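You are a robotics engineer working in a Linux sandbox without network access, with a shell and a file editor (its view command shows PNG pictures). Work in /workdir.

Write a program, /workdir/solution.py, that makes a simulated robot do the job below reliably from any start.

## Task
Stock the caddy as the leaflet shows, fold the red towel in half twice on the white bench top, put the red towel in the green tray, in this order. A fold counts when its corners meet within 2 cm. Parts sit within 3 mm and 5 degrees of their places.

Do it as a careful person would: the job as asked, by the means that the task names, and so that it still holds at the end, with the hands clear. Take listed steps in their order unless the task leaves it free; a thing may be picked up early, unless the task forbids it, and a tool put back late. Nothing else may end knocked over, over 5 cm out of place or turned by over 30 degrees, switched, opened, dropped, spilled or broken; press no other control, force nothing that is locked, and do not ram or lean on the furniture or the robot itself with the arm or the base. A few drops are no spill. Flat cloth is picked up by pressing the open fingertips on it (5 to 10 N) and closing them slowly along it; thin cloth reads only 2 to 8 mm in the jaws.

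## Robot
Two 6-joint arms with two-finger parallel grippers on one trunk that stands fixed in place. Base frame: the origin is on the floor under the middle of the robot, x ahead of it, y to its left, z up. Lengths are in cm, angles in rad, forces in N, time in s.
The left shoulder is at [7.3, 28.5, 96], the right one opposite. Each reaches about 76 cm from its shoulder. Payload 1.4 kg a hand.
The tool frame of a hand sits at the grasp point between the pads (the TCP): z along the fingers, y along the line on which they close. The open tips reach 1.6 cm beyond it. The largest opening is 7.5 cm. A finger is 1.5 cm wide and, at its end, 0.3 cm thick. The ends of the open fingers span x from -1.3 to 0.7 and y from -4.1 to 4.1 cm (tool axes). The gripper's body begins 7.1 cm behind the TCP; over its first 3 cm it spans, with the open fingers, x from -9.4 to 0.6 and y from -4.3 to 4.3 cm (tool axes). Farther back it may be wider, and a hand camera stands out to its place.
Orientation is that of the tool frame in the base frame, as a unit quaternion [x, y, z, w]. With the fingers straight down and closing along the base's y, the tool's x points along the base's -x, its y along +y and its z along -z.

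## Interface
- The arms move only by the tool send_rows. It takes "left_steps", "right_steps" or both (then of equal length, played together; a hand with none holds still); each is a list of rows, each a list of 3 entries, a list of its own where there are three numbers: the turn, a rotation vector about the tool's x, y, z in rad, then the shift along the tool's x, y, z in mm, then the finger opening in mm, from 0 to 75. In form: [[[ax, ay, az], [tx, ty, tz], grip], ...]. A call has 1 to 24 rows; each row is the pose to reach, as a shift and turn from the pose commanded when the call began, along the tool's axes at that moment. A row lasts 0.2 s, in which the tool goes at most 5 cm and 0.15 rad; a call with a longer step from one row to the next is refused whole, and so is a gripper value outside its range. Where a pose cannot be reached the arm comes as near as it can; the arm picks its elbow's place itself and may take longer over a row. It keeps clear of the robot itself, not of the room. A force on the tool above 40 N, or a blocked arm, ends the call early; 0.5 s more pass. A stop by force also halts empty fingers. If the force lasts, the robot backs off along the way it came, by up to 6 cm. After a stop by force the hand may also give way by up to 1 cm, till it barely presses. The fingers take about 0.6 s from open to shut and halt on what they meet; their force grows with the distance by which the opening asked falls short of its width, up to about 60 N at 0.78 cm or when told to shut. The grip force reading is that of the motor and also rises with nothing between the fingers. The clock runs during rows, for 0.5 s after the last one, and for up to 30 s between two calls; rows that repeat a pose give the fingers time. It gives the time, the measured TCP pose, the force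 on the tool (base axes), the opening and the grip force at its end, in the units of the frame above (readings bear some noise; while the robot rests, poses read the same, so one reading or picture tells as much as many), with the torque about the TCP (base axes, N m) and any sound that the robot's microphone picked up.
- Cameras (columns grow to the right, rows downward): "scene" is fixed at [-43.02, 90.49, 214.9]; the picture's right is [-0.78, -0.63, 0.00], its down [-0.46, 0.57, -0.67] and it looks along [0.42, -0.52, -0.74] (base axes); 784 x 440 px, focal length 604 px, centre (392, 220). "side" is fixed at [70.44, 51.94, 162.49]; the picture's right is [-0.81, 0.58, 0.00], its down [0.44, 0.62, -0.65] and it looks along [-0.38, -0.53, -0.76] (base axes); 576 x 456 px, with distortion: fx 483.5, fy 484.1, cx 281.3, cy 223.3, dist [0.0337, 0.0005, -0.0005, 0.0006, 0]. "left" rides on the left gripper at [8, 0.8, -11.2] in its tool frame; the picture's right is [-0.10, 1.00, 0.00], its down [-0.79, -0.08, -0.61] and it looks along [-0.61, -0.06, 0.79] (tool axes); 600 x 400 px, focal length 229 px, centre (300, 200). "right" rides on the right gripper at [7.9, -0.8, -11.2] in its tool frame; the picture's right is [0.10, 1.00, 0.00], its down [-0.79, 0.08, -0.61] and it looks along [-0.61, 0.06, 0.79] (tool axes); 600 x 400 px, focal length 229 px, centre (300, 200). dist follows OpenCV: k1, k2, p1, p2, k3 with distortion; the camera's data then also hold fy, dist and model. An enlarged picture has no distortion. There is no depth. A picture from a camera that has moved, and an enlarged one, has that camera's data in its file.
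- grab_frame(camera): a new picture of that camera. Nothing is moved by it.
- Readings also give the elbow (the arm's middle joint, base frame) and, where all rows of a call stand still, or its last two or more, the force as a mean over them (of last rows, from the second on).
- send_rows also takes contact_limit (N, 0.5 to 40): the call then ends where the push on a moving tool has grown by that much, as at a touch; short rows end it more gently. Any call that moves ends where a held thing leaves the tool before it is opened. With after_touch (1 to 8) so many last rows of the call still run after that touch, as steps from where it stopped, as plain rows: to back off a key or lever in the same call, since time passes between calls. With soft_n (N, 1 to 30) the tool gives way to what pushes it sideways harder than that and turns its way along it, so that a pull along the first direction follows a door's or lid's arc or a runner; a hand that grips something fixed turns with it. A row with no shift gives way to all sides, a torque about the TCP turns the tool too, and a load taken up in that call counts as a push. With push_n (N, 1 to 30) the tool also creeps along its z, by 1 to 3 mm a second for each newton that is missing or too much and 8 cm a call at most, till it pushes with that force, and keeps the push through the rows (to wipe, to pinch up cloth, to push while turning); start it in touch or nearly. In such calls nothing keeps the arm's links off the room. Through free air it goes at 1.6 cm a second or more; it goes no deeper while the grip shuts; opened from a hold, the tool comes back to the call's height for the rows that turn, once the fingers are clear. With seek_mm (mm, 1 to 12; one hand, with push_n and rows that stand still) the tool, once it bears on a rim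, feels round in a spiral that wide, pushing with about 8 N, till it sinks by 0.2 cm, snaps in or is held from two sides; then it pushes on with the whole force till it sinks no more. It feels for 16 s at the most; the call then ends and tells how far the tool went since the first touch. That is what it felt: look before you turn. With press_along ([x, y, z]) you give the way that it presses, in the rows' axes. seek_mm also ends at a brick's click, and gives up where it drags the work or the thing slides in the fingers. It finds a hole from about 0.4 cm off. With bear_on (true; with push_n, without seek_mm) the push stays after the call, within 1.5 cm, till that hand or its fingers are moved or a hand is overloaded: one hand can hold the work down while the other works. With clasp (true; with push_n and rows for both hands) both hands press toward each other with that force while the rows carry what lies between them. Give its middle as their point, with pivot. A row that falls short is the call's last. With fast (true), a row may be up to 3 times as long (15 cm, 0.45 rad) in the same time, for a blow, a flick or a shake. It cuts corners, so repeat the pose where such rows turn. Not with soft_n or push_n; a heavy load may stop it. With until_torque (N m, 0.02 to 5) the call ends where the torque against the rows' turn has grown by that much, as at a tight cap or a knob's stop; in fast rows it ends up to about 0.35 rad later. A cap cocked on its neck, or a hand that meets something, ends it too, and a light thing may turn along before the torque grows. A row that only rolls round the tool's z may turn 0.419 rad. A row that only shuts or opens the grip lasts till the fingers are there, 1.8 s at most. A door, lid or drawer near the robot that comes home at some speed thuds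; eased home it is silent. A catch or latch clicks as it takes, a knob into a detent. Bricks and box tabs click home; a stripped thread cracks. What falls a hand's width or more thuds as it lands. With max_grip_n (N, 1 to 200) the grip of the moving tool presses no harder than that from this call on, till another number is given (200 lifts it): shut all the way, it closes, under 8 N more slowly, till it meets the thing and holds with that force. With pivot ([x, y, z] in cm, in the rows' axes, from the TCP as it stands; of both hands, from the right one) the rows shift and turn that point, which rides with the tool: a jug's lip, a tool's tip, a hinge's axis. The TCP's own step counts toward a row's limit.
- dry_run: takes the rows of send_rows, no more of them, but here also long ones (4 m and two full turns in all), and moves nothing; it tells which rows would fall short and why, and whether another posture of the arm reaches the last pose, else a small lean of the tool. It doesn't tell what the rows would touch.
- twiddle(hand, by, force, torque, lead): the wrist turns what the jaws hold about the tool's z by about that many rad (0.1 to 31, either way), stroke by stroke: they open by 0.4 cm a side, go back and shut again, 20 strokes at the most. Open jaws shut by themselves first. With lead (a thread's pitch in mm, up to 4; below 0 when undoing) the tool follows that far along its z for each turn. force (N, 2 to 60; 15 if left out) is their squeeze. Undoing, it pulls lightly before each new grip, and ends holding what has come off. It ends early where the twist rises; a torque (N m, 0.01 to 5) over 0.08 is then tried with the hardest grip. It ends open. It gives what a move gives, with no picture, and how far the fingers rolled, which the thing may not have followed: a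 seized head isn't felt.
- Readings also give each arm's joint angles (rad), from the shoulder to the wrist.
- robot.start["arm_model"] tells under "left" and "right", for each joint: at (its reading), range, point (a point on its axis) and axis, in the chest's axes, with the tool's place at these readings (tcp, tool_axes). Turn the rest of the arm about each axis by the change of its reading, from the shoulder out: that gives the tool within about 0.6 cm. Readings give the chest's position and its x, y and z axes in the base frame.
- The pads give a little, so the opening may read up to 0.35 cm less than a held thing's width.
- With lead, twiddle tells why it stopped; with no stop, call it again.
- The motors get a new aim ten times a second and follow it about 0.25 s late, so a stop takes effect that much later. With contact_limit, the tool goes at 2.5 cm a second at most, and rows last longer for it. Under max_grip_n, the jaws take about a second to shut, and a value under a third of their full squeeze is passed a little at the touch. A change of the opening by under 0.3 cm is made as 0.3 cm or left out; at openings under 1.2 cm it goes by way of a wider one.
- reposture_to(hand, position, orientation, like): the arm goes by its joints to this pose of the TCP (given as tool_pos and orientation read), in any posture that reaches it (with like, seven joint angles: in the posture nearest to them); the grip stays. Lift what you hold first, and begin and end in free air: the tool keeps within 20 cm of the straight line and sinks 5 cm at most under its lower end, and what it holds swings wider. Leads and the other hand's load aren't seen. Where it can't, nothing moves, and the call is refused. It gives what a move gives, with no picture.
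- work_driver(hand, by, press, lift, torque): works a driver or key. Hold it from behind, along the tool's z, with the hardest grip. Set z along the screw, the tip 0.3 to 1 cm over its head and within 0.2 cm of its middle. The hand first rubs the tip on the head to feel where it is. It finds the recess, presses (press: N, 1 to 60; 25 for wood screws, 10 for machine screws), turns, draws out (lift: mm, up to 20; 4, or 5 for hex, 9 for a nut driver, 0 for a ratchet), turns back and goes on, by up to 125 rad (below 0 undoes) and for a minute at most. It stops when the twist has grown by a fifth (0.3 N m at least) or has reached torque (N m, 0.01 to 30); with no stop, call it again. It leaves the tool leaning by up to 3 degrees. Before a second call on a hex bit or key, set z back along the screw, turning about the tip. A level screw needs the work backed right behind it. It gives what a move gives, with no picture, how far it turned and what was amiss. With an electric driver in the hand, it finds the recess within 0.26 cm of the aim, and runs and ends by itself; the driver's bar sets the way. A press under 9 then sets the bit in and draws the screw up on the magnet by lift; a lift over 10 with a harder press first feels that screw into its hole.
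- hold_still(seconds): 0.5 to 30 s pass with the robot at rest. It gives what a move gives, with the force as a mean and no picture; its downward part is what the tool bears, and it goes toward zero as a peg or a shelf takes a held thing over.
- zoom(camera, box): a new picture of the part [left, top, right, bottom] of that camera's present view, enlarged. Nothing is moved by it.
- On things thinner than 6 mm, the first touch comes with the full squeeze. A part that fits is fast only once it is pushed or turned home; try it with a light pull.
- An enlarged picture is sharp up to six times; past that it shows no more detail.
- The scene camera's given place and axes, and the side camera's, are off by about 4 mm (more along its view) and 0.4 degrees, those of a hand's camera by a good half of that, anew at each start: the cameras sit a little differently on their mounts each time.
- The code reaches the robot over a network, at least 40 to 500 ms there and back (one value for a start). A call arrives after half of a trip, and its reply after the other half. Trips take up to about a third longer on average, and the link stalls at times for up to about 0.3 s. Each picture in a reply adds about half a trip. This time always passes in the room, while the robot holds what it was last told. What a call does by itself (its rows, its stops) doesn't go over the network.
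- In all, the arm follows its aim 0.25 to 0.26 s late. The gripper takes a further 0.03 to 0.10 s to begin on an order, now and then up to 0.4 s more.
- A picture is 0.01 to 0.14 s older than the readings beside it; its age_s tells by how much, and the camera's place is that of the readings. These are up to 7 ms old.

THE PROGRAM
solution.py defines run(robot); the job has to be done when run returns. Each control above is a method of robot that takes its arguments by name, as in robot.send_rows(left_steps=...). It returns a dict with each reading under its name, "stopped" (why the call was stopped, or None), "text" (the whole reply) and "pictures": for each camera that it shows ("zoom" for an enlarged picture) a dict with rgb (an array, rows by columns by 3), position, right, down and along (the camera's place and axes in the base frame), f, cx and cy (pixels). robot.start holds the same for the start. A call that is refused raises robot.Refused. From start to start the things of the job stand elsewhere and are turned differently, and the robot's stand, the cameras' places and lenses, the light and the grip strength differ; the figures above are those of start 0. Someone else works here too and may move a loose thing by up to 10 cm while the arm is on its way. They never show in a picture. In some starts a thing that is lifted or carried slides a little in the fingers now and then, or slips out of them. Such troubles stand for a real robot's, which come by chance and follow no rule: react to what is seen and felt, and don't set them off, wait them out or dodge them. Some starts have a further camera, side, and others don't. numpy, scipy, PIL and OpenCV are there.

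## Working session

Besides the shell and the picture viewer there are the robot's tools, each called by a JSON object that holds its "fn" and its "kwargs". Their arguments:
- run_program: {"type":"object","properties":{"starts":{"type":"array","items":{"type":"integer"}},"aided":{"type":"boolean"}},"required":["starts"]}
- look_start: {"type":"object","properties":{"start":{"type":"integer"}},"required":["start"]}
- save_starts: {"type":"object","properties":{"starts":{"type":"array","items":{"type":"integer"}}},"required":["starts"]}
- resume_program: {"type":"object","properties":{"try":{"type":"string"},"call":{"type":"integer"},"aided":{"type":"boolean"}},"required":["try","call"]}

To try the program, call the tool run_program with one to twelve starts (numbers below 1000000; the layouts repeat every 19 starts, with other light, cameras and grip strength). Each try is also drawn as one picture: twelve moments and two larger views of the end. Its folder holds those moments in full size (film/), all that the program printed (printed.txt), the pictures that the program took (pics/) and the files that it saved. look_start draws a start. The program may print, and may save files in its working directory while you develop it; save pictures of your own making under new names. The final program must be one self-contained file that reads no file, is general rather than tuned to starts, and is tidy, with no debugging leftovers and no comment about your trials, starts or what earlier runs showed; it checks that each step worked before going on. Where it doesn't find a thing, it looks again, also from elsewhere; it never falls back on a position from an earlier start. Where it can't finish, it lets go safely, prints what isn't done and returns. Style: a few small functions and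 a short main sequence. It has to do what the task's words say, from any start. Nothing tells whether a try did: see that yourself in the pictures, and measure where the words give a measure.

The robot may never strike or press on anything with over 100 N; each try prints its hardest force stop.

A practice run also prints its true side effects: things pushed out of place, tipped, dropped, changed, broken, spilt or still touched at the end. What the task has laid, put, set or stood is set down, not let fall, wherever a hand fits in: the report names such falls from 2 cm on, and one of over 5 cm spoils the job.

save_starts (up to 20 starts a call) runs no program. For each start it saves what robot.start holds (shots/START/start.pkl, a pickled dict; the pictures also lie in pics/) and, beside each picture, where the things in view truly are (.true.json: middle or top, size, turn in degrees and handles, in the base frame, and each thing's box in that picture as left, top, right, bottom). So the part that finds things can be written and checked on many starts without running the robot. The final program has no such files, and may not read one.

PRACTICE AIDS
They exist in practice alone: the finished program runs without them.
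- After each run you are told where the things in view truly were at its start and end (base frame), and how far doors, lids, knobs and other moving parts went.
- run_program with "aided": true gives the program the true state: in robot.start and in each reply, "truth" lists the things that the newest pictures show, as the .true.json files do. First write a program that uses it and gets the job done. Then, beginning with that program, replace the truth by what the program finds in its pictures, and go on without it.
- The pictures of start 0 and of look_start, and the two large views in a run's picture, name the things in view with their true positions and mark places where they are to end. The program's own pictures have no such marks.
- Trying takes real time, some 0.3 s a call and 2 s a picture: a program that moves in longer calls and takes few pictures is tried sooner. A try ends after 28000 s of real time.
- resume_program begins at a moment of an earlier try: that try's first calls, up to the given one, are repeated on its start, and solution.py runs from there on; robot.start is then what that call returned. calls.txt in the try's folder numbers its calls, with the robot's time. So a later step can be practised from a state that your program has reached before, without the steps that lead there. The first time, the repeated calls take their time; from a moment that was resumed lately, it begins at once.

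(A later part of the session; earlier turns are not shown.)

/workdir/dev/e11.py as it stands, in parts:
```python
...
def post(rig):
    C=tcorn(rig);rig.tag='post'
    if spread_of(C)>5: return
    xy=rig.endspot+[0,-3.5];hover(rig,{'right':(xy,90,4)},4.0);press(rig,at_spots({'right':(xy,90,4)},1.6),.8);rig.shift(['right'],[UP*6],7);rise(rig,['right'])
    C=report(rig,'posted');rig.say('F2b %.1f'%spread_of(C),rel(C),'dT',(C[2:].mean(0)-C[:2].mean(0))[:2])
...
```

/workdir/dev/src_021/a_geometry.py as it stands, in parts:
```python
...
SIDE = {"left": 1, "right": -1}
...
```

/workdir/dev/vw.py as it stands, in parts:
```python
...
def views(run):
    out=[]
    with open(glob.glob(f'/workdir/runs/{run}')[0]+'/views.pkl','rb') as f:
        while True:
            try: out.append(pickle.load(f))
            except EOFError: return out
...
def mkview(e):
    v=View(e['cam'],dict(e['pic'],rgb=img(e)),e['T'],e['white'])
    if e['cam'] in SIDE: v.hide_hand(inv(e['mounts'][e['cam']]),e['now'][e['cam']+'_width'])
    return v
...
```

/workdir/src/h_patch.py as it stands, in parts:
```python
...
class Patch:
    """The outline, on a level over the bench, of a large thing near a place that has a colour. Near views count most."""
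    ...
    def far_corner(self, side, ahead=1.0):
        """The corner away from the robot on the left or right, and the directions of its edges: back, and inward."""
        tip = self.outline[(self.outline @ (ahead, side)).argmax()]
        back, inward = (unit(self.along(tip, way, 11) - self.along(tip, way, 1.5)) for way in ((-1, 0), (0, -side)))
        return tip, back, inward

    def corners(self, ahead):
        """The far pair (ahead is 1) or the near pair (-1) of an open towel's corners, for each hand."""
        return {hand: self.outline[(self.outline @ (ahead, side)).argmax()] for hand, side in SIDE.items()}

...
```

```bash
cd /workdir; cat dev/q30.py; python3 dev/q30.py 024 first 2>&1 | cut -c1-200; for s in 152 154 165; do echo == $s; awk '/> spread/{n++} n==1' runs/024_start$s/log.txt | cut -c1-200 | head -22; done
```

```text
import glob,re,sys,numpy as np
def nums(s): return [float(x) for x in re.findall(r'-?\d+\.?\d*',s)]
n=0
for d in sorted(sum([glob.glob(f'/workdir/runs/{r}_*') for r in sys.argv[1].split(',')],[])):
    try: L=[re.sub(r'^\[[^]]*\] ','',l.rstrip()) for l in open(d+'/log.txt')]
    except: continue
    I=[i for i,l in enumerate(L) if l.startswith('> spread')]
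    out=[]
    for i in I[:1] if len(sys.argv)>2 else I:
        j=next((k for k in range(i+1,len(L)) if L[k].startswith(('<spread','FAIL spread'))),len(L)-1)
        S=L[i:j+1];see=next((l for l in L[j:] if l.startswith('SEE')),'')
        car=[l for l in S if l.startswith('  carried')]
        aims=[nums(l.split('(',1)[1])[:3] for l in S if l.startswith('  aim') and '(' in l]
        w=nums(car[1].split(' w ')[1])[:2] if len(car)>1 else None
        sp=''
        if len(car)>2:
            t=nums(car[2].split('tips')[1]);c=np.array(nums(car[2].split(' w ')[1])[2:14]).reshape(4,3);sp='span %.1f'%(t[1]-t[4])
        m=re.search(r'flat (\w+) (\[.*?\])',see)
        out.append(f"{[(int(a[0]),round(float(np.hypot(*a[1:])),1)) for a in aims]} w{w} {sp} {'OK' if S[-1].startswith('<') else S[-1][12:45]} {m.group(1)[0]+m.group(2) if m else ''}")
    for o in out: print(d[14:17],d.split('start')[1],int(d.split('start')[1])%19,o)
024 152 0 [(3, 1.3), (0, 1.1)] w[0.43, 0.35]  stopped in row 19 (right hand): t F[29.7, 36.1]
024 153 1 [(3, 1.8), (0, 0.9)] w[0.34, 0.29] span 36.2 OK F[25.7, 28.9]
024 154 2 [(3, 1.2), (0, 1.4)] w[0.55, 0.33]  stopped in row 8 (right hand): th F[25.9, 22.9]
024 157 5 [(3, 1.4), (0, 1.4)] w[0.38, 0.34] span 36.7 OK T[28.8, 29.0]
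024 159 7 [(3, 1.6), (0, 1.5)] w[0.36, 0.33] span 36.8 OK T[28.1, 28.9]
024 161 9 [(3, 1.3), (0, 1.0)] w[0.53, 0.28] span 37.1 OK T[28.8, 29.2]
024 162 10 [(3, 1.7), (0, 0.8)] w[0.4, 0.26] span 36.0 OK T[28.1, 29.3]
024 165 13 [(3, 1.3), (0, 0.9)] w[0.3, 0.29]  stopped in row 13 (right hand): t F[27.8, 29.4]
024 167 15 [(3, 1.6), (0, 0.9)] w[0.38, 0.29] span 36.6 OK T[28.2, 29.2]
024 168 16 [(3, 1.5), (0, 1.5)] w[0.47, 0.25] span 36.7 OK F[28.0, 29.1]
024 169 17 [(3, 1.6), (0, 1.3)] w[0.34, 0.23] span 36.3 OK T[29.3, 28.8]
024 170 18 [(3, 1.4), (0, 0.8)] w[0.29, 0.29] span 36.3 OK T[28.2, 29.9]
== 152
[403 755 p67] > spread
[409 764 p68]   prepinch w 7.51 3.62 35.6 3.0 74.3 | 50.4 2.1 74.3 | 61.1 -5.2 77.5 | 36.1 -15.7 74.3 0.35 79.5 tips [ 37.1 -14.5  80.1]
[409 764 p68]   aim [4] (3, array([1.01, 0.87]))
[416 779 p68]   press right 0.9/1 | 0.6/5 | 0.5/7 | 0.5/13
[426 827 p68]   pinched w 7.51 0.35 35.6 3.0 74.3 | 50.4 2.1 74.3 | 61.3 -6.3 77.4 | 35.7 -16.1 76.7 0.35 79.5 tips [ 37.1 -15.   76.6]
[429 836 p68]   carried w 7.51 0.35 35.6 3.0 74.3 | 50.4 2.0 74.3 | 62.1 -11.8 74.3 | 37.0 -24.5 81.2 0.39 81.2 tips [ 38.3 -23.6  81.1]
[434 857 p69]   prepinch w 3.7 0.35 35.6 3.0 74.3 | 50.4 2.0 74.3 | 62.1 -11.8 74.3 | 37.0 -24.5 81.2 0.39 81.2 tips [36.4  2.1 80.5] [ 38.3 -23.6  81.1]
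[434 857 p69]   aim [22] (0, array([ 0.74, -0.87]))
[441 883 p69]   press left 1.1/3 | 0.2/0 | -0.1/2 | -0.1/7 | -0.1/12
[451 935 p69]   pinched w 0.46 0.35 35.0 3.5 76.6 | 50.4 2.0 74.3 | 62.1 -11.8 74.3 | 37.0 -24.5 81.2 0.39 81.2 tips [36.3  2.5 76.2] [ 38.2 -23.6  81.1]
[455 957 p69]   carried w 0.43 0.35 35.4 15.1 106.1 | 34.0 18.0 82.3 | 32.3 -20.2 76.8 | 34.9 -21.2 105.4 0.22 107.9 tips [ 36.5  13.8 105.5] [ 36.3 -20.4 105.4]
[460 978 p69] STOP stopped in row 19 (right hand): the held thing left the tool; the commanded pose is now the measured one
[460 978 p69] FAIL spread stopped in row 19 (right hand): the held thing left the tool; the commanded pose is now the measured one w 0.43 0.0 58.0 15.7 100.2 | 56.0 14.0 76.5 | 61.2 -11.1 74.3 | 46.5 
[486 1057 p73] SEE area 549 [23.58 36.23] yaw -39.5 [53.1   7.77] True flat False [29.7, 36.1] far [14.33  4.23] [1.24 1.94]
== 154
[735 1366 p87] > spread
[744 1376 p88]   prepinch w 7.51 3.74 46.8 24.4 74.3 | 59.9 18.9 74.3 | 68.4 7.4 76.8 | 41.1 4.2 74.3 0.37 79.5 tips [42.3  4.9 80.5]
[744 1376 p88]   aim [8] (3, array([1.16, 0.38]))
[752 1390 p88]   press right 1.2/2 | 0.3/1 | 0.1/3 | 0.0/6 | 0.0/6
[762 1414 p88]   pinched w 7.51 0.44 46.8 24.4 74.3 | 59.9 18.9 74.3 | 67.8 6.0 76.9 | 40.5 4.0 76.1 0.36 79.5 tips [42.   4.5 75.8]
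[764 1420 p88]   carried w 7.51 0.44 46.8 24.4 74.3 | 59.9 18.9 74.4 | 66.6 1.5 74.3 | 39.6 -2.4 81.6 0.38 81.6 tips [41.3 -2.  81.3]
[769 1434 p89]   prepinch w 3.7 0.44 46.8 24.4 74.3 | 59.9 18.9 74.4 | 66.6 1.5 74.3 | 39.6 -2.4 81.6 0.39 81.6 tips [46.5 23.2 80.4] [41.3 -2.  81.3]
[769 1434 p89]   aim [22] (0, array([-0.3 , -1.32]))
[777 1454 p89]   press left 1.2/2 | 0.2/2 | -0.0/5 | -0.0/8 | -0.1/12
[786 1483 p89]   pinched w 0.59 0.44 46.3 24.4 76.4 | 59.9 18.9 74.4 | 66.6 1.5 74.3 | 39.7 -2.5 81.7 0.39 81.7 tips [46.4 23.  76. ] [41.3 -2.  81.3]
[790 1494 p89]   carried w 0.55 0.33 43.8 30.1 106.3 | 40.9 34.1 80.1 | 45.0 -6.0 75.9 | 43.1 -7.2 105.1 0.18 106.9 tips [ 44.3  29.1 105.8] [ 44.6  -5.7 105.5]
[793 1502 p89] STOP stopped in row 8 (right hand): the held thing left the tool; the commanded pose is now the measured one
[793 1502 p89] FAIL spread stopped in row 8 (right hand): the held thing left the tool; the commanded pose is now the measured one w 0.52 0.0 57.0 30.2 105.1 | 64.0 23.8 79.2 | 54.0 14.1 74.3 | 64.1 1
[813 1545 p91] SEE area 305 [22.06 23.39] yaw 51.2 [57.18 26.43] True flat False [25.9, 22.9] far [1.95 3.04] [9.87 2.95]
== 165
[367 710 p64] > spread
[372 717 p65]   prepinch w 7.5 3.66 34.7 17.6 74.3 | 47.7 12.0 74.4 | 55.3 0.1 77.5 | 27.8 -2.1 74.3 0.37 79.5 tips [29.  -1.5 80. ]
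[372 717 p65]   aim [4] (3, array([1.08, 0.71]))
[379 733 p65]   press right 1.0/-0 | 0.5/2 | 0.4/7 | 0.3/9 | 0.2/14
[388 770 p65]   pinched w 7.5 0.3 34.7 17.6 74.3 | 47.7 12.0 74.4 | 54.6 -2.3 77.0 | 27.1 -2.4 75.8 0.37 79.5 tips [28.5 -1.4 76. ]
[390 779 p65]   carried w 7.5 0.3 34.7 17.6 74.3 | 47.7 12.0 74.5 | 53.1 -7.4 74.3 | 25.7 -8.7 81.0 0.42 81.0 tips [27.2 -7.8 81.2]
[395 801 p66]   prepinch w 3.7 0.3 34.7 17.6 74.3 | 47.7 12.0 74.5 | 53.1 -7.5 74.3 | 25.7 -8.7 81.0 0.43 81.0 tips [34.8 16.3 80.3] [27.2 -7.8 81.1]
[395 801 p66]   aim [22] (0, array([-0.  , -0.91]))
[401 824 p66]   press left 1.2/1 | 0.3/1 | 0.0/5 | -0.0/13
[403 834 p66] STOP stopped in row 4 (left hand): the held thing left the tool; the commanded pose is now the measured one
[410 859 p66]   press left 1.5/1 | 0.8/3 | 0.1/2 | -0.0/9 | -0.1/16
[413 872 p66]   pinched w 0.3 0.3 34.6 17.0 77.6 | 47.7 12.0 74.4 | 53.1 -7.5 74.3 | 25.7 -8.6 81.0 0.42 81.0 tips [34.9 16.8 76.7] [27.2 -7.8 81.1]
[417 889 p66]   carried w 0.3 0.29 35.9 23.6 106.6 | 35.8 26.6 78.0 | 31.0 -12.4 77.7 | 35.2 -11.7 105.2 0.24 106.9 tips [ 36.4  23.6 105.7] [ 36.5 -10.6 105.6]
[427 927 p66] STOP stopped in row 13 (right hand): the held thing left the tool; the commanded pose is now the measured one
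[427 927 p66] FAIL spread stopped in row 13 (right hand): the held thing left the tool; the commanded pose is now the measured one w 0.29 0.0 28.5 24.4 76.5 | 57.0 27.5 74.8 | 60.4 -13.9 74.3 | 30.7 -
[437 954 p70] SEE area 1107 [30.72 41.65] yaw -87.6 [45.24  6.59] True flat False [27.8, 29.4] far [-0.19  0.22] [-0.39  0.22]
```

```bash
cd /workdir; python3 dev/q30.py 016,017,018,019,020,021,022 first 2>&1 | sed -E 's/stopped in row/ROW/; s/\[\(3, //; s/\), \(0,//; s/\)\]//' | cut -c1-90
```

```text
016 100 5 1.2 1.1 w[0.36, 0.42] span 37.0 OK T[28.9, 29.1]
016 102 7 1.6 1.5 w[0.49, 0.29] span 37.3 OK T[28.9, 29.0]
016 104 9 1.5 1.1 w[0.31, 0.31] span 37.4 OK T[28.4, 29.1]
016 105 10 1.7 0.9 w[0.4, 0.4]  the held thing has slipped out F[19.0, 21.6]
016 108 13 1.3 0.9 w[0.3, 0.35] span 37.4 OK F[28.4, 32.3]
016 110 15 1.4 0.9 w[0.43, 0.29]  the held thing has slipped out F[7.7, 11.9]
016 111 16 1.4 1.3 w[0.52, 0.28] span 36.7 OK F[26.7, 29.4]
016 112 17 1.5 1.2 w[0.25, 0.25] span 36.7 OK T[29.2, 28.8]
016 113 18 1.6 2.9 w[0.4, 0.38]  the held thing has slipped out F[18.6, 20.8]
016 95 0 1.6 1.1 w[0.33, 0.31]  the held thing has slipped out F[17.4, 20.8]
016 96 1 1.6 1.0 w[0.36, 0.32] span 37.1 OK T[28.2, 29.2]
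016 97 2 [] wNone  the towel's corner is not where i F[19.1, 29.3]
017 100 5 2.4 1.3 w[0.33, 0.39]  ROW 11 (right hand): t F[8.5, 7.4]
017 102 7 1.6 1.4 w[0.33, 0.22] span 36.9 OK F[28.8, 31.0]
017 104 9 1.9 1.0 w[0.39, 0.36] span 37.3 OK F[28.6, 30.4]
017 105 10 1.8 wNone  the fingers hold no cloth F[25.2, 16.3]
017 108 13 1.3 0.8 wNone  ROW 16 (right hand): t F[15.1, 4.5]
017 110 15 1.3 0.9 w[0.45, 0.41] span 37.0 OK F[30.6, 27.6]
017 111 16 1.4 1.3 w[0.5, 0.3] span 36.8 OK T[28.3, 29.4]
017 112 17 [] wNone  the towel's corner is not where i F[15.5, 20.7]
017 113 18 1.6 3.1 w[0.36, 0.34] span 37.6 OK F[28.6, 28.9]
017 95 0 1.6 1.1 w[0.42, 0.22] span 37.5 OK T[28.5, 29.1]
017 96 1 1.7 0.9 w[0.36, 0.4] span 37.6 OK F[28.0, 29.6]
017 97 2 [] wNone  the towel's corner is not where i F[19.0, 29.2]
018 114 0 1.5 1.0 w[0.42, 0.39] span 37.7 OK T[28.4, 29.3]
018 115 1 1.4 0.9 w[0.34, 0.22] span 37.9 OK T[28.3, 28.9]
018 116 2 [] wNone  the towel's corner is not where i F[19.1, 29.6]
018 119 5 1.1 1.3 w[0.31, 0.43]  ROW 15 (right hand): t F[8.4, 9.1]
018 121 7 1.4 1.3 w[0.42, 0.21] span 37.2 OK F[25.9, 29.1]
018 123 9 1.2 1.1 w[0.37, 0.42] span 37.5 OK T[28.5, 29.4]
018 124 10 1.7 0.8 w[0.43, 0.43] span 37.4 OK T[28.4, 28.7]
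018 127 13 1.3 0.7 w[0.28, 0.17] span 37.6 OK T[28.1, 29.3]
018 129 15 1.7 0.9 w[0.47, 0.29] span 37.4 OK T[28.2, 29.2]
018 130 16 1.4 1.3 w[0.5, 0.22] span 36.9 OK F[26.1, 29.3]
018 131 17 1.4 1.3 w[0.39, 0.39] span 37.5 OK T[29.4, 29.1]
018 132 18 1.5 3.6 w[0.39, 0.23] span 36.4 OK F[27.0, 29.9]
022 133 0 1.5 1.3 w[0.33, 0.37] span 36.9 OK T[28.4, 29.2]
022 134 1 1.5 0.9 w[0.37, 0.31] span 37.2 OK F[26.4, 29.1]
022 135 2 1.3 0.9 w[0.36, 0.42] span 37.6 OK F[28.0, 29.6]
022 138 5 1.2 1.3 wNone  the fingers hold no cloth w 0.0 0 F[19.3, 26.3]
022 140 7 1.5 1.3 w[0.6, 0.26] span 37.1 OK F[26.0, 29.0]
022 142 9 1.3 1.1 w[0.34, 0.27]  ROW 15 (right hand): t F[13.6, 10.5]
022 143 10 1.6 0.9 w[0.31, 0.31] span 37.5 OK T[28.1, 29.3]
022 146 13 1.3 0.7 w[0.28, 0.32] span 37.1 OK T[28.2, 29.6]
022 148 15 1.5 1.0 w[0.47, 0.31] span 37.6 OK T[29.2, 29.0]
022 149 16 1.5 1.3 w[0.66, 0.27] span 37.4 OK F[24.8, 29.5]
022 150 17 1.5 1.2 w[0.35, 0.3] span 37.0 OK T[29.2, 29.0]
022 151 18 1.5 3.0 w[0.38, 0.41]  ROW 23 (right hand): t F[9.1, 19.8]
```

```bash
cd /workdir; cat src/c_rig.py; sed -n 1,70p src/e_survey.py
```

```text
# ---------------------------------------------------------------- the robot

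# What the pictures have to show: each arm's joint offsets, foot and camera mount; the fixed cameras' places;
# the play that differs from one picture to the next; and the caddy's place and turn.
SPREAD = {"left": [0.015, 0.015, 0.015, 0.04, 0.03, 0.05] + [0.008] * 3 + [0.4] * 3 + [0.004] * 3 + [0.2] * 3,
          "scene": [0.007] * 3 + [0.4, 0.4, 0.8], "play": [0.003] * 3 + [0.07] * 3, "caddy": [5.0, 5.0, 10.0]}
SPREAD.update(right=SPREAD["left"], side=SPREAD["scene"])
ENDS = np.cumsum([len(v) for v in SPREAD.values()])
PART = {name: slice(end - len(SPREAD[name]), end) for name, end in zip(SPREAD, ENDS)}


class Calibration:
    """A Kalman filter for the gap between the readings and the truth, fed with pictures of the caddy."""

    def __init__(self, mounts):
        self.mounts = mounts
        self.errors = np.zeros(ENDS[-1])
        self.doubt = np.diag(np.concatenate(list(SPREAD.values())) ** 2)

    def reset(self, part, value=0.0):
        self.errors[PART[part]] = value
        self.doubt[PART[part]] = self.doubt[:, PART[part]] = 0
        self.doubt[PART[part], PART[part]] = np.diag(np.square(SPREAD[part]))

    def true_tool(self, hand, read, errors=None):
        e = (self.errors if errors is None else errors)[PART[hand]]
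        q = joints(hand, read)
        return nudged(FOOT[hand], e[6:12]) @ forward(q + e[:6]) @ inv(FOOT[hand] @ forward(q)) @ read

    def read_tool(self, hand, true):
        read = true
        for _ in range(3):
            read = read @ inv(self.true_tool(hand, read)) @ true
        return read

    def camera(self, name, read, errors=None):
        e = self.errors if errors is None else errors
        if name in SIDE:
            read = self.true_tool(name, read @ inv(self.mounts[name]), e) @ self.mounts[name]
        return nudged(read, e[PART[name]][-6:] + e[PART["play"]])

    def caddy(self, errors=None):
        x, y, yaw = (self.errors if errors is None else errors)[PART["caddy"]]
        return standing((x, y), yaw, BENCH + CADDY[2])

    def learn(self, view, guess=None, nudge=0.0):
        """Fit the pockets' rims, which may have been nudged, and learn from it. Returns the share of edges that fit."""
        def seen(errors):
            return inv(self.camera(view.camera, view.read, errors)) @ self.caddy(errors)

        self.reset("play")
        self.doubt[PART["caddy"], PART["caddy"]] += np.diag(np.square([nudge, nudge, 3 * nudge]))
        view.T, before = self.camera(view.camera, view.read), seen(self.errors)
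        H = np.stack([twist(inv(before) @ seen(self.errors + d)) / 1e-4 for d in 1e-4 * np.eye(ENDS[-1])], 1)
        prior = H @ self.doubt @ H.T
        x, left, share = fit_outline(view, rims_outline(POCKETS), self.caddy(), prior, 0.45, guess)
        if share > 0.3:
            gain = self.doubt @ H.T @ inv(prior)
            self.errors += gain @ x
            self.doubt -= gain @ (prior - left) @ gain.T
            view.T = self.caddy() @ inv(nudged(before, x))
            self.reset("play")
        return share


class Rig(Calibration):
    """The robot, moved and read in true poses."""

    def __init__(self, robot):
        self.robot, self.now, self.lenses = robot, robot.start, robot.start["pictures"]
        super().__init__({hand: inv(self.read(hand)) @ camera_pose(self.lenses[hand]) for hand in SIDE})
        self.opening = {hand: 7.5 for hand in SIDE}
        self.whites = {}

    def read(self, hand):
        return pose(self.now[hand + "_tool_pos"], Rotation.from_quat(self.now[hand + "_orientation"]).as_matrix())

    def at(self, hand):
        return self.true_tool(hand, self.read(hand))

    def width(self, hand):
        return self.now[hand + "_width"]

    def borne(self, hand):
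        return self.now[hand + "_ft_force"][2]

    def holds(self, hand):
        return self.opening[hand] == 0 and self.width(hand) > 0.1

    def send(self, paths, openings=None, **options):
        """Play each hand's poses, the first being where it is. Returns why it stopped, if it did.

        Rows count from the last command, so whatever the arm hangs behind that is made up for on the way.
        """
        rows = {}
        for hand, path in paths.items():
            grips = [self.opening[hand]] * len(path) if openings is None else openings
            rows[hand + "_steps"] = [row(twist(inv(path[0]) @ T), grip) for T, grip in zip(path[1:], grips)]
            self.opening[hand] = grips[-1]
        self.now = self.robot.send_rows(**rows, **options)
        return self.now["stopped"]

    def route(self, goals, speed, by_joints):
        """Each hand's poses row by row, and for each row how many of the goals are behind it."""
        paths, passed = {hand: [self.read(hand)] for hand in goals}, [0]
        for k, targets in enumerate(zip(*goals.values())):
            legs = {hand: leg(hand, paths[hand][-1], self.read_tool(hand, T), by_joints) for hand, T in zip(goals, targets)}
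            steps = np.array([twist(inv(at(t)) @ at(t + 0.1)) for at in legs.values() for t in np.arange(10) / 10])
            count = int(10 * max(norm(steps[:, :3], axis=1).max() / 0.13, norm(steps[:, 3:], axis=1).max() * 5 / speed))
            for hand, at in legs.items():
                paths[hand] += [at(t) for t in np.linspace(0, 1, count + 2)[1:]]
            passed += [k] * count + [k + 1]
        return {hand: path[:25] for hand, path in paths.items()}, passed[:25]

    def move(self, goals, speed=18.0, by_joints=False):
        """Take the hands through their true poses together, in straight lines or joint by joint. Returns what stopped them."""
        laden = [hand for hand in goals if self.opening[hand] == 0]
        for _ in range(20):
            paths, passed = self.route(goals, speed, by_joints)
            stopped = self.send(paths)
            misses = np.max([[apart(self.read(hand), T) for T in path] for hand, path in paths.items()], 0)
            if stopped and ("left the tool" not in stopped or not all(map(self.holds, laden))):
                return stopped
            fell_short = not stopped and misses[-1] > 4
            if fell_short and by_joints and misses[0] < 1:
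                break
            by_joints = by_joints or fell_short
            goals = {hand: poses[passed[misses[:-1].argmin() if stopped or fell_short else -1]:] for hand, poses in goals.items()}
            if not any(goals.values()):
                return None
        return "the way is blocked"

    def shift(self, hands, offsets, speed):
        """Take the hands through these offsets from where they are."""
        return self.move({hand: [shifted(self.at(hand), by) for by in offsets] for hand in hands}, speed)

    def grip(self, hands, openings, **options):
        return self.send({hand: [np.eye(4)] * (len(openings) + 1) for hand in hands}, openings, **options)

    def picture(self, camera, points):
        lens = self.lenses[camera]
        size = np.array(lens["rgb"].shape[1::-1])
        if points is None and camera in SIDE:
            return self.robot.grab_frame(camera=camera)["pictures"][camera]
        box = [0, 0, *(size - 1)]
        if points is not None:
            read = self.read(camera) @ self.mounts[camera] if camera in SIDE else camera_pose(lens)
            p = apply(inv(self.camera(camera, read)), points).reshape(-1, 3)
            uv = np.clip([lens["cx"], lens["cy"]] + lens["f"] * p[:, :2] / np.maximum(p[:, 2:], 0.5), 0, size)
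            half = size / 2 * np.clip((np.ptp(uv, axis=0) / size).max() * 1.1, 0.2, 0.99)
            middle = np.clip((uv.min(0) + uv.max(0)) / 2, half + 0.5, size - half - 0.5)
            box = [*(middle - half), *(middle + half)]
        return self.robot.zoom(camera=camera, box=[float(v) for v in box])["pictures"]["zoom"]

    def look(self, camera, points=None):
        """A picture from a camera that is at rest, enlarged round the points if any are given."""
        if camera in SIDE and joints(camera, self.read(camera))[2] < 0.9:
            self.now = self.robot.hold_still(seconds=2)
        for _ in range(4):
            picture = self.picture(camera, points)
            if camera not in SIDE or apart(self.read(camera) @ self.mounts[camera], camera_pose(picture), 25) < 0.2:
                break
            self.now = self.robot.hold_still(seconds=1)
        return self.view(camera, picture)

    def view(self, camera, picture):
        view = View(camera, picture, self.camera(camera, camera_pose(picture)), self.whites.get(camera))
        self.whites[camera] = view.white
        if camera in SIDE:
            view.hide_hand(inv(self.mounts[camera]), self.width(camera))
        return view


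def row(step, opening):
    return [step[:3].tolist(), (10 * step[3:]).tolist(), 10 * float(opening)]


def leg(hand, start, end, by_joints):
    """The way from one pose to another, which leans if the joints' ranges call for that, as a function of its share done."""
    with suppress(Failed):
        end = within_reach(hand, end, slacks=[0.03])
    if not by_joints:
        step = twist(inv(start) @ end)
        return lambda t: nudged(start, t * step)
    a, b = joints(hand, start), joints(hand, end)
    return lambda t: FOOT[hand] @ forward(a + t * (b - a))


# ---------------------------------------------------------------- looking about

TRAVEL = 98.0


def bearing(hand, place):
    return heading(np.subtract(place[:2], FOOT[hand][:2, 3]))


def viewpoint(hand, target, turn, tilt, z):
    """A tool pose at height z whose camera has the target ahead of the fingers, turned and tilted as near as can be."""
    for aside in [*np.linspace(turn, 0, 5), *SIDE[hand] * np.array([20, -20, 40, -40, 60, -60])]:
        for more in range(tilt, tilt + 35 if aside else 70, 4):
            yaw = bearing(hand, target) + aside
            T = tool((0, 0, z), yaw, more)
            eye = apply(T, (8, 0, -11.2))
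            ahead = (eye[2] - target[2]) * np.tan(np.radians(more + 13))
            T = shifted(T, [*(target[:2] - ahead * ray(yaw) - eye[:2]), 0])
            if reachable(hand, T):
                return T
    raise Failed(f"the {hand} hand finds no place from which to see {np.round(target)}")


def rise(rig, hands):
    """Go straight up, clear of everything."""
    low = {hand: rig.at(hand) for hand in hands if rig.at(hand)[2, 3] < TRAVEL - 2.5}
    return low and rig.move({hand: [raised(T, min(T[2, 3] + up, TRAVEL)) for up in (3, 7, 30)] for hand, T in low.items()}, 15)


def travel(rig, goals):
    """Go over everything to these poses; hands that are in each other's way draw back and go one by one."""
    stopped = rise(rig, goals) or rig.move({hand: [T] for hand, T in goals.items()}, 22, by_joints=True)
    if stopped and len(goals) > 1:
        for hand in goals:
            travel(rig, {hand: parked(hand)})
        return any([travel(rig, {hand: T}) for hand, T in goals.items()])
    return stopped


def parked(hand):
    return tool((24, 40 * SIDE[hand], 102), 25 * SIDE[hand], 15)


def seat(rig, name, z=-POCKET_DEPTH):
    """The pose of a thing in its pocket, or with its foot at some other height over the rim."""
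    return rig.caddy() @ pose((*POCKETS[name][:2], z))


def caddy_bounds(rig, scale=1.0):
    return apply(rig.caddy(), scale * grid([-9.5, 9.5], [-11, 11], [0]).reshape(-1, 3))


def find_caddy(rig, filled=()):
    """Search the bench for the caddy: with the cameras as they stand, then from other places."""
    for place in (None, (50, -35), (50, 0), (65, -45), (38, -30)):
        if place:
            target = np.array([*place, BENCH])
            travel(rig, {"left": parked("left"), "right": viewpoint("right", target, 0, 15, 101)})
        for camera in [camera for camera in ("scene", "side", "right") if camera in rig.lenses]:
            view = rig.look(camera)
            for yaws in (range(-24, 25, 6), range(30, 331, 6)):
                T, score = search_caddy(view, filled, (52, -12), 42, yaws)
                if score > 0.45:
                    return rig.reset("caddy", [*T[:2, 3], heading(T[:, 0])])
    raise Failed("the caddy is not to be seen")


def hide_stock(rig, view, filled):
```

```bash
cd /workdir; cat > dev/q40.py <<'E'
import glob,re,sys,numpy as np
def nums(s): return [float(x) for x in re.findall(r'-?\d+\.?\d*',s)]
R=[]
for d in sorted(glob.glob('/workdir/runs/0*')):
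    try: L=[re.sub(r'^\[[^]]*\] ','',l.rstrip()) for l in open(d+'/log.txt')]
    except: continue
    for i,l in enumerate(L):
        if l.startswith('> fold_open'):
            a=next((x for x in L[i:i+8] if x.startswith('  aim')),None);f=next((x for x in L[i:i+16] if x.startswith('F1')),None)
            if a and f:
                a=nums(a.replace('np.float64',''));f=nums(f.split('}')[-1]) if '}' in f else nums(f[2:])
                if len(f)==6 and len(a)==2 and f[2]>0.3: R.append((int(d[14:17]),abs(a[0]),f[0],f[1],abs(a[1]),f[3],f[4]))
R=np.array(R);print(len(R))
for name,k in (('left',1),('right',4)):
    print(name)
    for lo in np.arange(13,15.6,0.2):
        m=(R[:,k]>=lo)&(R[:,k]<lo+.2)
        if m.any(): print('%.1f'%lo,m.sum(),np.sort(R[m,k+1]).round(1),'runs',sorted(set(R[m,0].astype(int).tolist())))
E
python3 dev/q40.py | cut -c1-220; python3 dev/q22.py 022 024 2>&1 | cut -c1-200 | head -40
```

```text
34
left
14.0 1 [1.3] runs [18]
14.2 5 [0.4 0.7 0.8 0.9 1.2] runs [14, 18, 24]
14.4 2 [0.7 1.1] runs [14, 22]
14.6 8 [0.5 0.7 0.7 0.8 1.2 1.3 1.4 1.8] runs [14, 18, 22, 24]
14.8 7 [0.5 0.6 0.6 0.8 0.9 1.1 1.1] runs [18, 21, 22, 24]
15.0 7 [0.7 0.8 0.8 0.8 1.  1.  1.1] runs [18, 19, 22, 23, 24]
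15.2 3 [0.9 1.  1.9] runs [22, 24]
15.4 1 [0.9] runs [22]
right
14.2 1 [1.2] runs [14]
14.4 7 [0.7 1.2 1.2 1.2 1.2 1.3 1.4] runs [14, 22, 24]
14.6 22 [-0.3  0.5  0.6  0.7  0.7  0.7  0.7  0.8  0.8  0.9  1.   1.   1.1  1.1
  1.1  1.2  1.4  1.4  1.5  1.6  3.5  4.1] runs [18, 19, 21, 22, 23, 24]
14.8 3 [0.7 1.  1.3] runs [18, 22]
15.0 1 [1.5] runs [22]
022_146  rel   0.6 w 0.70 0.48 F1R [ 1.2 -0.2  0. ] nipped23 [ 1.9 -0.2  1.5] z3 0.5 | c2-c3 [ 1.1  2.1 -1.1] c1-c0 [ 1.1 -0.4] c2-c1 [0.5 0.3]
022_135  rel  -2.4 w 0.70 0.68 F1R [1.3 0.  0. ] nipped23 [ 2.  -0.4 -0.9] z3 1.4 | c2-c3 [1.6 1.3 0.2] c1-c0 [ 0.9 -0.3] c2-c1 [0.4 0.4]
022_149  rel   0.4 w 0.90 0.69 F1R [ 0.7 -0.1  0.6] nipped23 [1.  0.3 2.2] z3 0.3 | c2-c3 [ 0.4  1.8 -0.7] c1-c0 [ 1.4 -0.4] c2-c1 [-0.6  1.1]
022_150  rel   0.5 w 0.83 0.69 F1R [ 1.2 -0.1  0.4] nipped23 [1.3 0.  1.8] z3 0.6 | c2-c3 [ 0.9  1.8 -0.5] c1-c0 [ 1.  -0.4] c2-c1 [-0.1  1.2]
022_133  rel   0.4 w 0.89 0.70 F1R [ 1.2 -0.3 -0.1] nipped23 [1.9 0.3 2. ] z3 0.4 | c2-c3 [ 0.9  1.6 -0.2] c1-c0 [ 1.  -0.3] c2-c1 [0.2 0.4]
022_148  rel   0.2 w 0.86 0.70 F1R [ 1.4  0.  -0.1] nipped23 [ 1.2 -0.1  0.8] z3 0.3 | c2-c3 [ 0.7  1.3 -0.1] c1-c0 [ 0.6 -0.5] c2-c1 [0.1 0.7]
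022_138  rel   0.4 w 0.88 0.71 F1R [1.5 0.  0. ] nipped23 [1.5 0.  0.8] z3 0.3 | c2-c3 [ 1.2  1.4 -0.2] c1-c0 [ 1.2 -0.5] c2-c1 [0.  1.3]
022_151  rel   0.4 w 0.88 0.71 F1R [0.7 0.2 1.2] nipped23 [ 0.6 -0.5  1.6] z3 0.4 | c2-c3 [ 0.6  1.9 -1.2] c1-c0 [1.4 0.6] c2-c1 [-0.4  1.2]
022_143  rel   0.6 w 0.99 0.75 F1R [ 0.7 -0.1  0.4] nipped23 [1.  0.5 1.3] z3 1.1 | c2-c3 [ 0.6  1.6 -0.3] c1-c0 [ 0.9 -0.4] c2-c1 [-0.3  1. ]
022_134  rel   0.5 w 0.88 0.78 F1R [1.5 0.2 0. ] nipped23 [ 1.5 -0.6  1.4] z3 0.8 | c2-c3 [ 1.3  1.8 -0.2] c1-c0 [1. 0.] c2-c1 [0.  0.5]
022_140  rel   0.4 w 0.88 0.78 F1R [ 0.8 -0.2  0.6] nipped23 [ 0.4 -0.3  0.6] z3 1.3 | c2-c3 [ 0.5  1.8 -0.2] c1-c0 [ 1.1 -0.3] c2-c1 [-0.8  1. ]
```

```bash
cd /workdir; for s in 153 159 170 168; do echo == $s; grep -E "\] (<spread|SEE|> fold_open|  aim|<fold_open|FAIL fold_strip|  nipped|<fold_strip|  target)" runs/024_start$s/log.txt | awk '{print} /fold_strip/{exit}' | grep -v "aim \[" | sed -E 's/ w [0-9.]+ [0-9.]+ / /; s/tips.*//; s/far \[.*//' | cut -c1-170; done; cat dev/vw.py | head -40
```

```text
== 153
[296 639 p66] SEE area 430 [23.57 25.99] yaw 25.6 [43.9  13.23] True flat False [25.6, 14.9] 
[359 870 p68] <spread 27.0 32.3 74.4 | 53.0 31.2 74.9 | 55.1 -9.6 74.3 | 26.1 -8.4 74.8 0.94 76.7 
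[362 878 p72] SEE area 1143 [30.34 40.94] yaw 88.0 [41.87 11.71] True flat False [25.7, 28.9] 
[412 1065 p74] <spread 27.2 30.2 74.8 | 56.4 30.4 74.3 | 54.8 -11.3 74.3 | 25.9 -8.9 74.3 0.95 75.4 
[415 1074 p78] SEE area 1143 [30.9  41.55] yaw 87.1 [42.26 10.37] True flat True [28.1, 29.1] 
[415 1074 p78] > fold_open
[420 1084 p80]   aim -15.68 -14.47
[446 1206 p80] <fold_open 43.3 35.5 74.3 | 47.1 34.4 74.3 | 44.6 -7.2 74.4 | 43.7 -6.4 74.3 0.54 76.9 
[449 1212 p82] SEE area 627 [16.17 42.38] yaw -89.6 [39.1 14.4] True flat False [15.6, 13.3] 
[461 1245 p83]   nipped 43.3 35.5 74.3 | 47.1 34.5 74.3 | 43.7 -7.1 74.5 | 43.0 -6.2 74.3 0.52 77.1 
[466 1276 p84] FAIL fold_strip the strip does not lie straight 40.5 14.0 74.3 | 44.2 12.8 74.3 | 38.0 -18.4 94.2 | 34.2 -16.3 89.8 0.35 98.3 
== 159
[319 688 p68] SEE area 428 [23.17 25.9 ] yaw 21.7 [41.02  7.22] True flat False [25.0, 15.6] 
[372 890 p70] <spread 25.2 27.0 74.5 | 53.7 28.5 74.7 | 55.5 -13.2 74.3 | 26.5 -13.6 74.9 0.97 75.3 
[375 899 p74] SEE area 1177 [30.2  41.92] yaw -88.9 [41.11  7.74] True flat True [28.1, 28.9] 
[375 899 p74] > fold_open
[381 910 p76]   aim -14.66 -14.6
[407 1016 p76] <fold_open 43.2 31.2 74.3 | 45.0 29.9 75.3 | 43.7 -11.6 74.6 | 44.0 -10.6 74.3 0.51 77.3 
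[410 1023 p78] SEE area 599 [15.36 42.84] yaw -90.0 [38.32 10.07] True flat False [13.6, 12.6] 
[422 1058 p79]   nipped 43.2 31.1 74.3 | 45.0 29.8 75.3 | 42.8 -11.3 74.9 | 42.9 -10.7 74.5 0.49 77.4 
[432 1131 p80]   target [-9.36  3.05] [-0.02 -1.  ]
[439 1163 p80] <fold_strip 43.5 9.7 74.3 | 45.1 8.2 75.2 | 42.7 10.4 76.0 | 42.1 8.0 76.6 0.27 80.2 
== 170
[376 729 p67] SEE area 419 [22.75 26.74] yaw 4.6 [36.36  6.5 ] True flat False [24.9, 17.9] 
[444 964 p69] <spread 25.0 25.7 75.1 | 54.3 25.7 74.7 | 51.9 -16.1 74.3 | 22.5 -13.3 74.6 0.97 75.6 
[448 976 p73] SEE area 1177 [30.76 42.45] yaw 85.1 [39.09  6.42] True flat True [28.2, 29.9] 
[448 976 p73] > fold_open
[454 985 p75]   aim -15.25 -14.68
[484 1132 p75] <fold_open 43.8 30.5 74.3 | 45.7 29.7 75.2 | 44.8 -11.8 74.7 | 44.3 -11.1 74.3 0.51 76.8 
[487 1139 p77] SEE area 618 [15.89 42.82] yaw 89.2 [38.62  9.93] True flat False [14.1, 14.6] 
[503 1172 p78]   nipped 43.8 30.5 74.3 | 45.7 29.7 75.2 | 43.8 -11.4 74.4 | 42.8 -11.0 74.3 0.49 76.8 
[514 1215 p79]   target [-7.67  1.26] [-0.04 -1.  ]
[522 1240 p79] <fold_strip 43.9 9.5 74.3 | 45.7 8.5 75.2 | 44.6 9.0 76.0 | 43.5 7.1 76.1 0.27 78.7 
== 168
[360 741 p68] SEE area 424 [23.03 25.98] yaw 19.8 [39.76  8.08] True flat False [25.2, 15.4] 
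[432 1003 p70] <spread 26.9 25.8 74.5 | 55.6 26.8 74.7 | 55.9 -15.0 74.3 | 26.7 -14.0 74.3 0.95 75.3 
[436 1012 p74] SEE area 1161 [30.46 41.76] yaw 89.3 [42.11  6.35] True flat False [28.0, 29.1] 
[495 1241 p76] <spread 26.2 25.3 74.8 | 55.5 26.6 74.7 | 55.5 -15.2 74.3 | 26.1 -13.8 74.3 0.95 75.6 
[499 1250 p80] SEE area 1154 [30.71 41.77] yaw 88.9 [41.66  6.19] True flat True [28.6, 29.2] 
[499 1250 p80] > fold_open
[504 1260 p82]   aim -14.89 -14.52
[532 1350 p82] <fold_open 43.4 30.3 74.4 | 44.3 29.9 75.3 | 44.7 -11.7 74.3 | 43.5 -11.5 74.3 0.51 77.4 
[534 1355 p84] SEE area 603 [15.57 41.96] yaw -88.9 [38.28  9.32] True flat False [13.1, 13.3] 
[548 1385 p85]   nipped 43.4 30.2 74.4 | 44.3 29.8 75.3 | 44.4 -11.3 76.3 | 43.0 -11.3 74.8 0.49 77.4 
[559 1425 p86]   target [-9.81  1.6 ] [-0.04 -1.  ]
[566 1446 p86] <fold_strip 42.2 8.5 74.4 | 43.0 7.9 75.3 | 42.2 7.2 76.2 | 38.1 2.6 80.1 0.26 80.1 
from lib import *
import sys
def views(run):
    out=[]
    with open(glob.glob(f'/workdir/runs/{run}')[0]+'/views.pkl','rb') as f:
        while True:
            try: out.append(pickle.load(f))
            except EOFError: return out
def img(e): return cv2.imdecode(e['png'],1)
def mkview(e):
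    v=View(e['cam'],dict(e['pic'],rgb=img(e)),e['T'],e['white'])
    if e['cam'] in SIDE: v.hide_hand(inv(e['mounts'][e['cam']]),e['now'][e['cam']+'_width'])
    return v
def tile(i,label,H=300):
    h,w=i.shape[:2]
    if w>1.5*h: i=i[:,(w-int(1.5*h))//2:][:,:int(1.5*h)]
    i=cv2.resize(i,(int(i.shape[1]*H/h),H),interpolation=cv2.INTER_AREA).copy();cv2.putText(i,label,(5,16),0,.5,(255,255,0),1);return i
if __name__=='__main__':
    ims=[]
    for run in sys.argv[1].split(','):
        for e in views(run):
            n,tag,cam=e['n'],e['tag'],e['cam'];name=e['extra'].get('name')
            if eval(sys.argv[2]): ims.append(tile(img(e),f"{run.split('t')[-1]}:{n} {cam} {tag}",int(sys.argv[4]) if len(sys.argv)>4 else 260))
    sheet(ims,int(sys.argv[3]) if len(sys.argv)>3 else 4,'/workdir/v/a.png');print(len(ims))
```

```bash
cd /workdir/dev; grep -h "^\[415" ../runs/024_start153/log.txt | cut -c1-200; grep -h "^\[448.*SEE" ../runs/024_start170/log.txt | cut -c1-200;grep -h "^\[375.*SEE" ../runs/024_start159/log.txt | cut -c1-200; python3 vw.py 024_start153,024_start170,024_start159 "(run.endswith('153') and n in (76,78,80)) or (run.endswith('170') and n in (71,73,75)) or (run.endswith('159') and n in (72,74,76))" 3 330
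```

```text
[415 1074 p78] SEE area 1143 [30.9  41.55] yaw 87.1 [42.26 10.37] True flat True [28.1, 29.1] far [-0.51 -0.02] [0.11 0.28]
[415 1074 p78] > fold_open
[448 976 p73] SEE area 1177 [30.76 42.45] yaw 85.1 [39.09  6.42] True flat True [28.2, 29.9] far [-0.6   0.63] [-0.11  0.19]
[375 899 p74] SEE area 1177 [30.2  41.92] yaw -88.9 [41.11  7.74] True flat True [28.1, 28.9] far [0.01 0.19] [-0.06  0.37]
9
```

View /workdir/v/a.png

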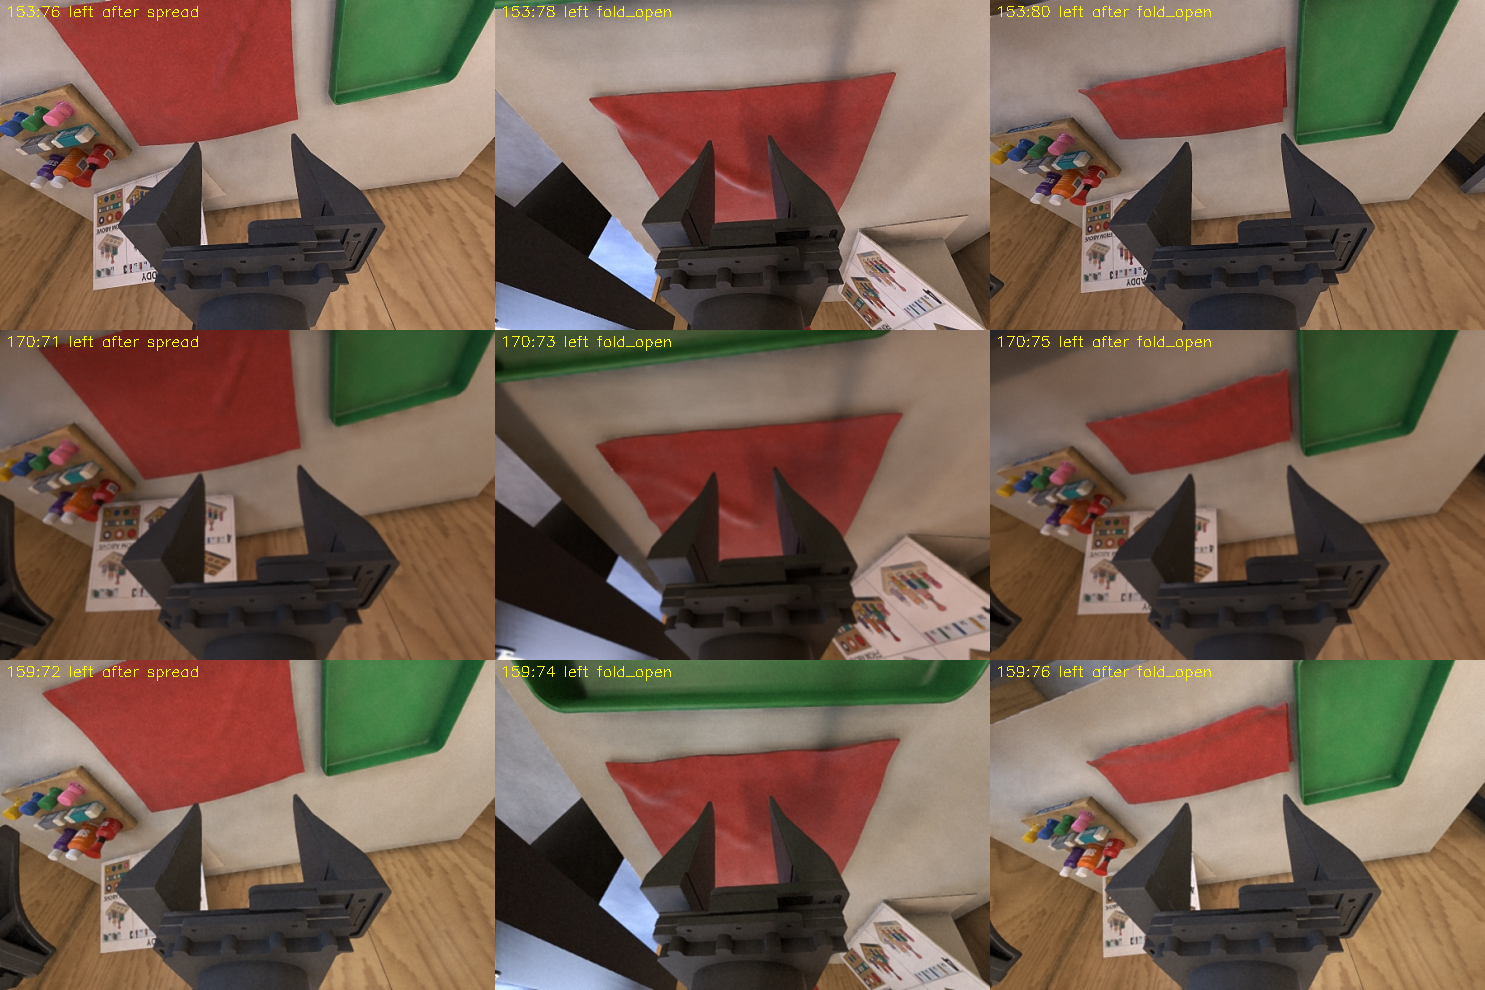

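```bash
cd /workdir/dev; cat > q41.py <<'E'
from vw import *
import re
def nums(s): return [float(x) for x in re.findall(r'-?\d+\.?\d*',s)]
for d in sorted(glob.glob('/workdir/runs/022_*')+glob.glob('/workdir/runs/024_*')):
    run=d.split('/')[-1];V=views(run);E=[e for e in V if e['tag']=='fold_open'][:2]
    L=[re.sub(r'^\[[^]]*\] ','',l.rstrip()) for l in open(d+'/log.txt')]
    I=[i for i,l in enumerate(L) if l.startswith('> fold_open')]
    if not I or len(E)<2: continue
    i=I[0];pre=next(l for l in L[i:] if l.startswith('  prepinch'));post=next(l for l in L[i:] if l.startswith('  pinched'));f=nums(next(l for l in L[i:] if l.startswith('F1')).split('}')[-1])
    C=np.array(nums(pre.split(' w ')[1])[2:14]).reshape(4,3);C2=np.array(nums(post.split(' w ')[1])[2:14]).reshape(4,3)
    if C[1,0]<C[0,0] or C[1,1]<C[2,1]: continue
    s=run
    for e,(a,b),F in zip(E,((0,1),(3,2)),(f[0],f[3])):
        h=e['cam'];p=Patch([mkview(e)],'towel',0.4,(C[a,:2]+C[b,:2])/2)
        far=p.far_corner(SIDE[h])[0];near=p.corners(-1)[h]
        s+=' | %s len %.1f (true %.1f) efar %.1f enear %.1f mv %.1f %.1f F %.1f'%(h[0],norm(far-near),norm(C[a,:2]-C[b,:2]),far[0]-C[b,0],near[0]-C[a,0],C2[b,0]-C[b,0],C2[a,0]-C[a,0],F)
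    print(s)
E
python3 q41.py
```

```text
022_start133 | l len 29.5 (true 28.9) efar 0.1 enear -0.6 mv -2.0 1.2 F 1.1 | r len 29.6 (true 29.3) efar 0.2 enear 0.0 mv -1.6 2.0 F 1.2
022_start134 | l len 26.7 (true 26.6) efar -0.2 enear -0.2 mv -2.2 -0.8 F 1.1 | r len 29.5 (true 29.1) efar 0.1 enear -0.3 mv -1.6 1.8 F 1.5
022_start135 | l len 29.6 (true 29.3) efar -0.5 enear -0.8 mv -2.2 1.6 F 0.9 | r len 29.2 (true 29.3) efar 0.0 enear 0.1 mv -1.9 1.6 F 1.3
022_start138 | l len 29.4 (true 29.3) efar 0.1 enear 0.0 mv -2.0 1.7 F 1.2 | r len 29.2 (true 29.3) efar -0.1 enear 0.0 mv -2.2 1.5 F 1.5
022_start143 | l len 28.8 (true 28.9) efar -0.6 enear -0.5 mv -2.2 1.0 F 0.9 | r len 29.3 (true 29.1) efar 0.2 enear 0.0 mv -1.9 1.6 F 0.7
022_start146 | l len 29.5 (true 29.0) efar -0.2 enear -0.7 mv -1.8 1.5 F 1.1 | r len 29.3 (true 29.3) efar -0.1 enear -0.1 mv -1.6 1.9 F 1.2
022_start148 | l len 29.3 (true 29.4) efar -0.3 enear -0.2 mv -1.8 1.7 F 0.5 | r len 29.0 (true 29.2) efar -0.1 enear 0.2 mv -2.0 1.6 F 1.4
022_start149 | l len 29.4 (true 29.1) efar 0.1 enear -0.2 mv -2.2 1.8 F 1.3 | r len 28.7 (true 28.7) efar 0.0 enear 0.1 mv -1.7 1.2 F 0.7
022_start150 | l len 29.7 (true 29.3) efar 0.1 enear -0.2 mv -1.4 1.8 F 0.5 | r len 29.3 (true 29.2) efar 0.0 enear -0.0 mv -1.9 2.3 F 3.5
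024_start153 | l len 28.4 (true 29.2) efar -1.0 enear -0.3 mv -1.2 2.4 F 3.8 | r len 29.0 (true 29.0) efar 0.2 enear 0.2 mv -1.7 1.3 F 0.9
024_start157 | l len 29.0 (true 28.8) efar 0.2 enear 0.0 mv -1.8 1.4 F 0.9 | r len 29.3 (true 29.5) efar -0.1 enear 0.1 mv -1.7 1.8 F 0.8
024_start159 | l len 28.5 (true 28.5) efar 0.1 enear 0.2 mv -1.9 1.7 F 1.8 | r len 29.4 (true 29.0) efar 0.1 enear -0.3 mv -2.9 1.8 F -0.3
024_start161 | l len 29.3 (true 29.3) efar -0.0 enear 0.0 mv -1.7 1.8 F 0.6 | r len 30.2 (true 29.3) efar -0.0 enear -0.8 mv -1.8 2.0 F 1.0
024_start162 | l len 29.4 (true 29.0) efar -0.5 enear -0.9 mv -2.0 1.3 F 1.0 | r len 29.6 (true 29.2) efar 0.0 enear -0.3 mv -1.8 1.9 F 1.1
024_start165 | l len 29.9 (true 28.8) efar -0.4 enear -1.4 mv -1.8 1.7 F 0.7 | r len 29.4 (true 29.4) efar 0.1 enear 0.1 mv -2.1 1.7 F 0.7
024_start167 | l len 29.2 (true 28.6) efar -0.0 enear -0.6 mv -1.4 1.3 F 0.7 | r len 29.3 (true 29.5) efar 0.0 enear 0.2 mv -2.3 1.7 F 1.0
024_start168 | l len 29.5 (true 29.3) efar -0.0 enear -0.2 mv -2.2 1.7 F 0.9 | r len 29.2 (true 29.4) efar 0.1 enear 0.3 mv -1.5 2.1 F 1.2
024_start169 | l len 29.9 (true 29.3) efar 0.4 enear -0.2 mv -1.5 1.9 F 0.8 | r len 29.5 (true 29.1) efar 0.2 enear -0.2 mv -1.8 1.7 F 1.1
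024_start170 | l len 29.5 (true 29.3) efar -0.5 enear -0.7 mv -1.7 2.8 F 1.9 | r len 29.7 (true 29.5) efar 0.2 enear 0.1 mv -1.9 1.8 F 0.5
```

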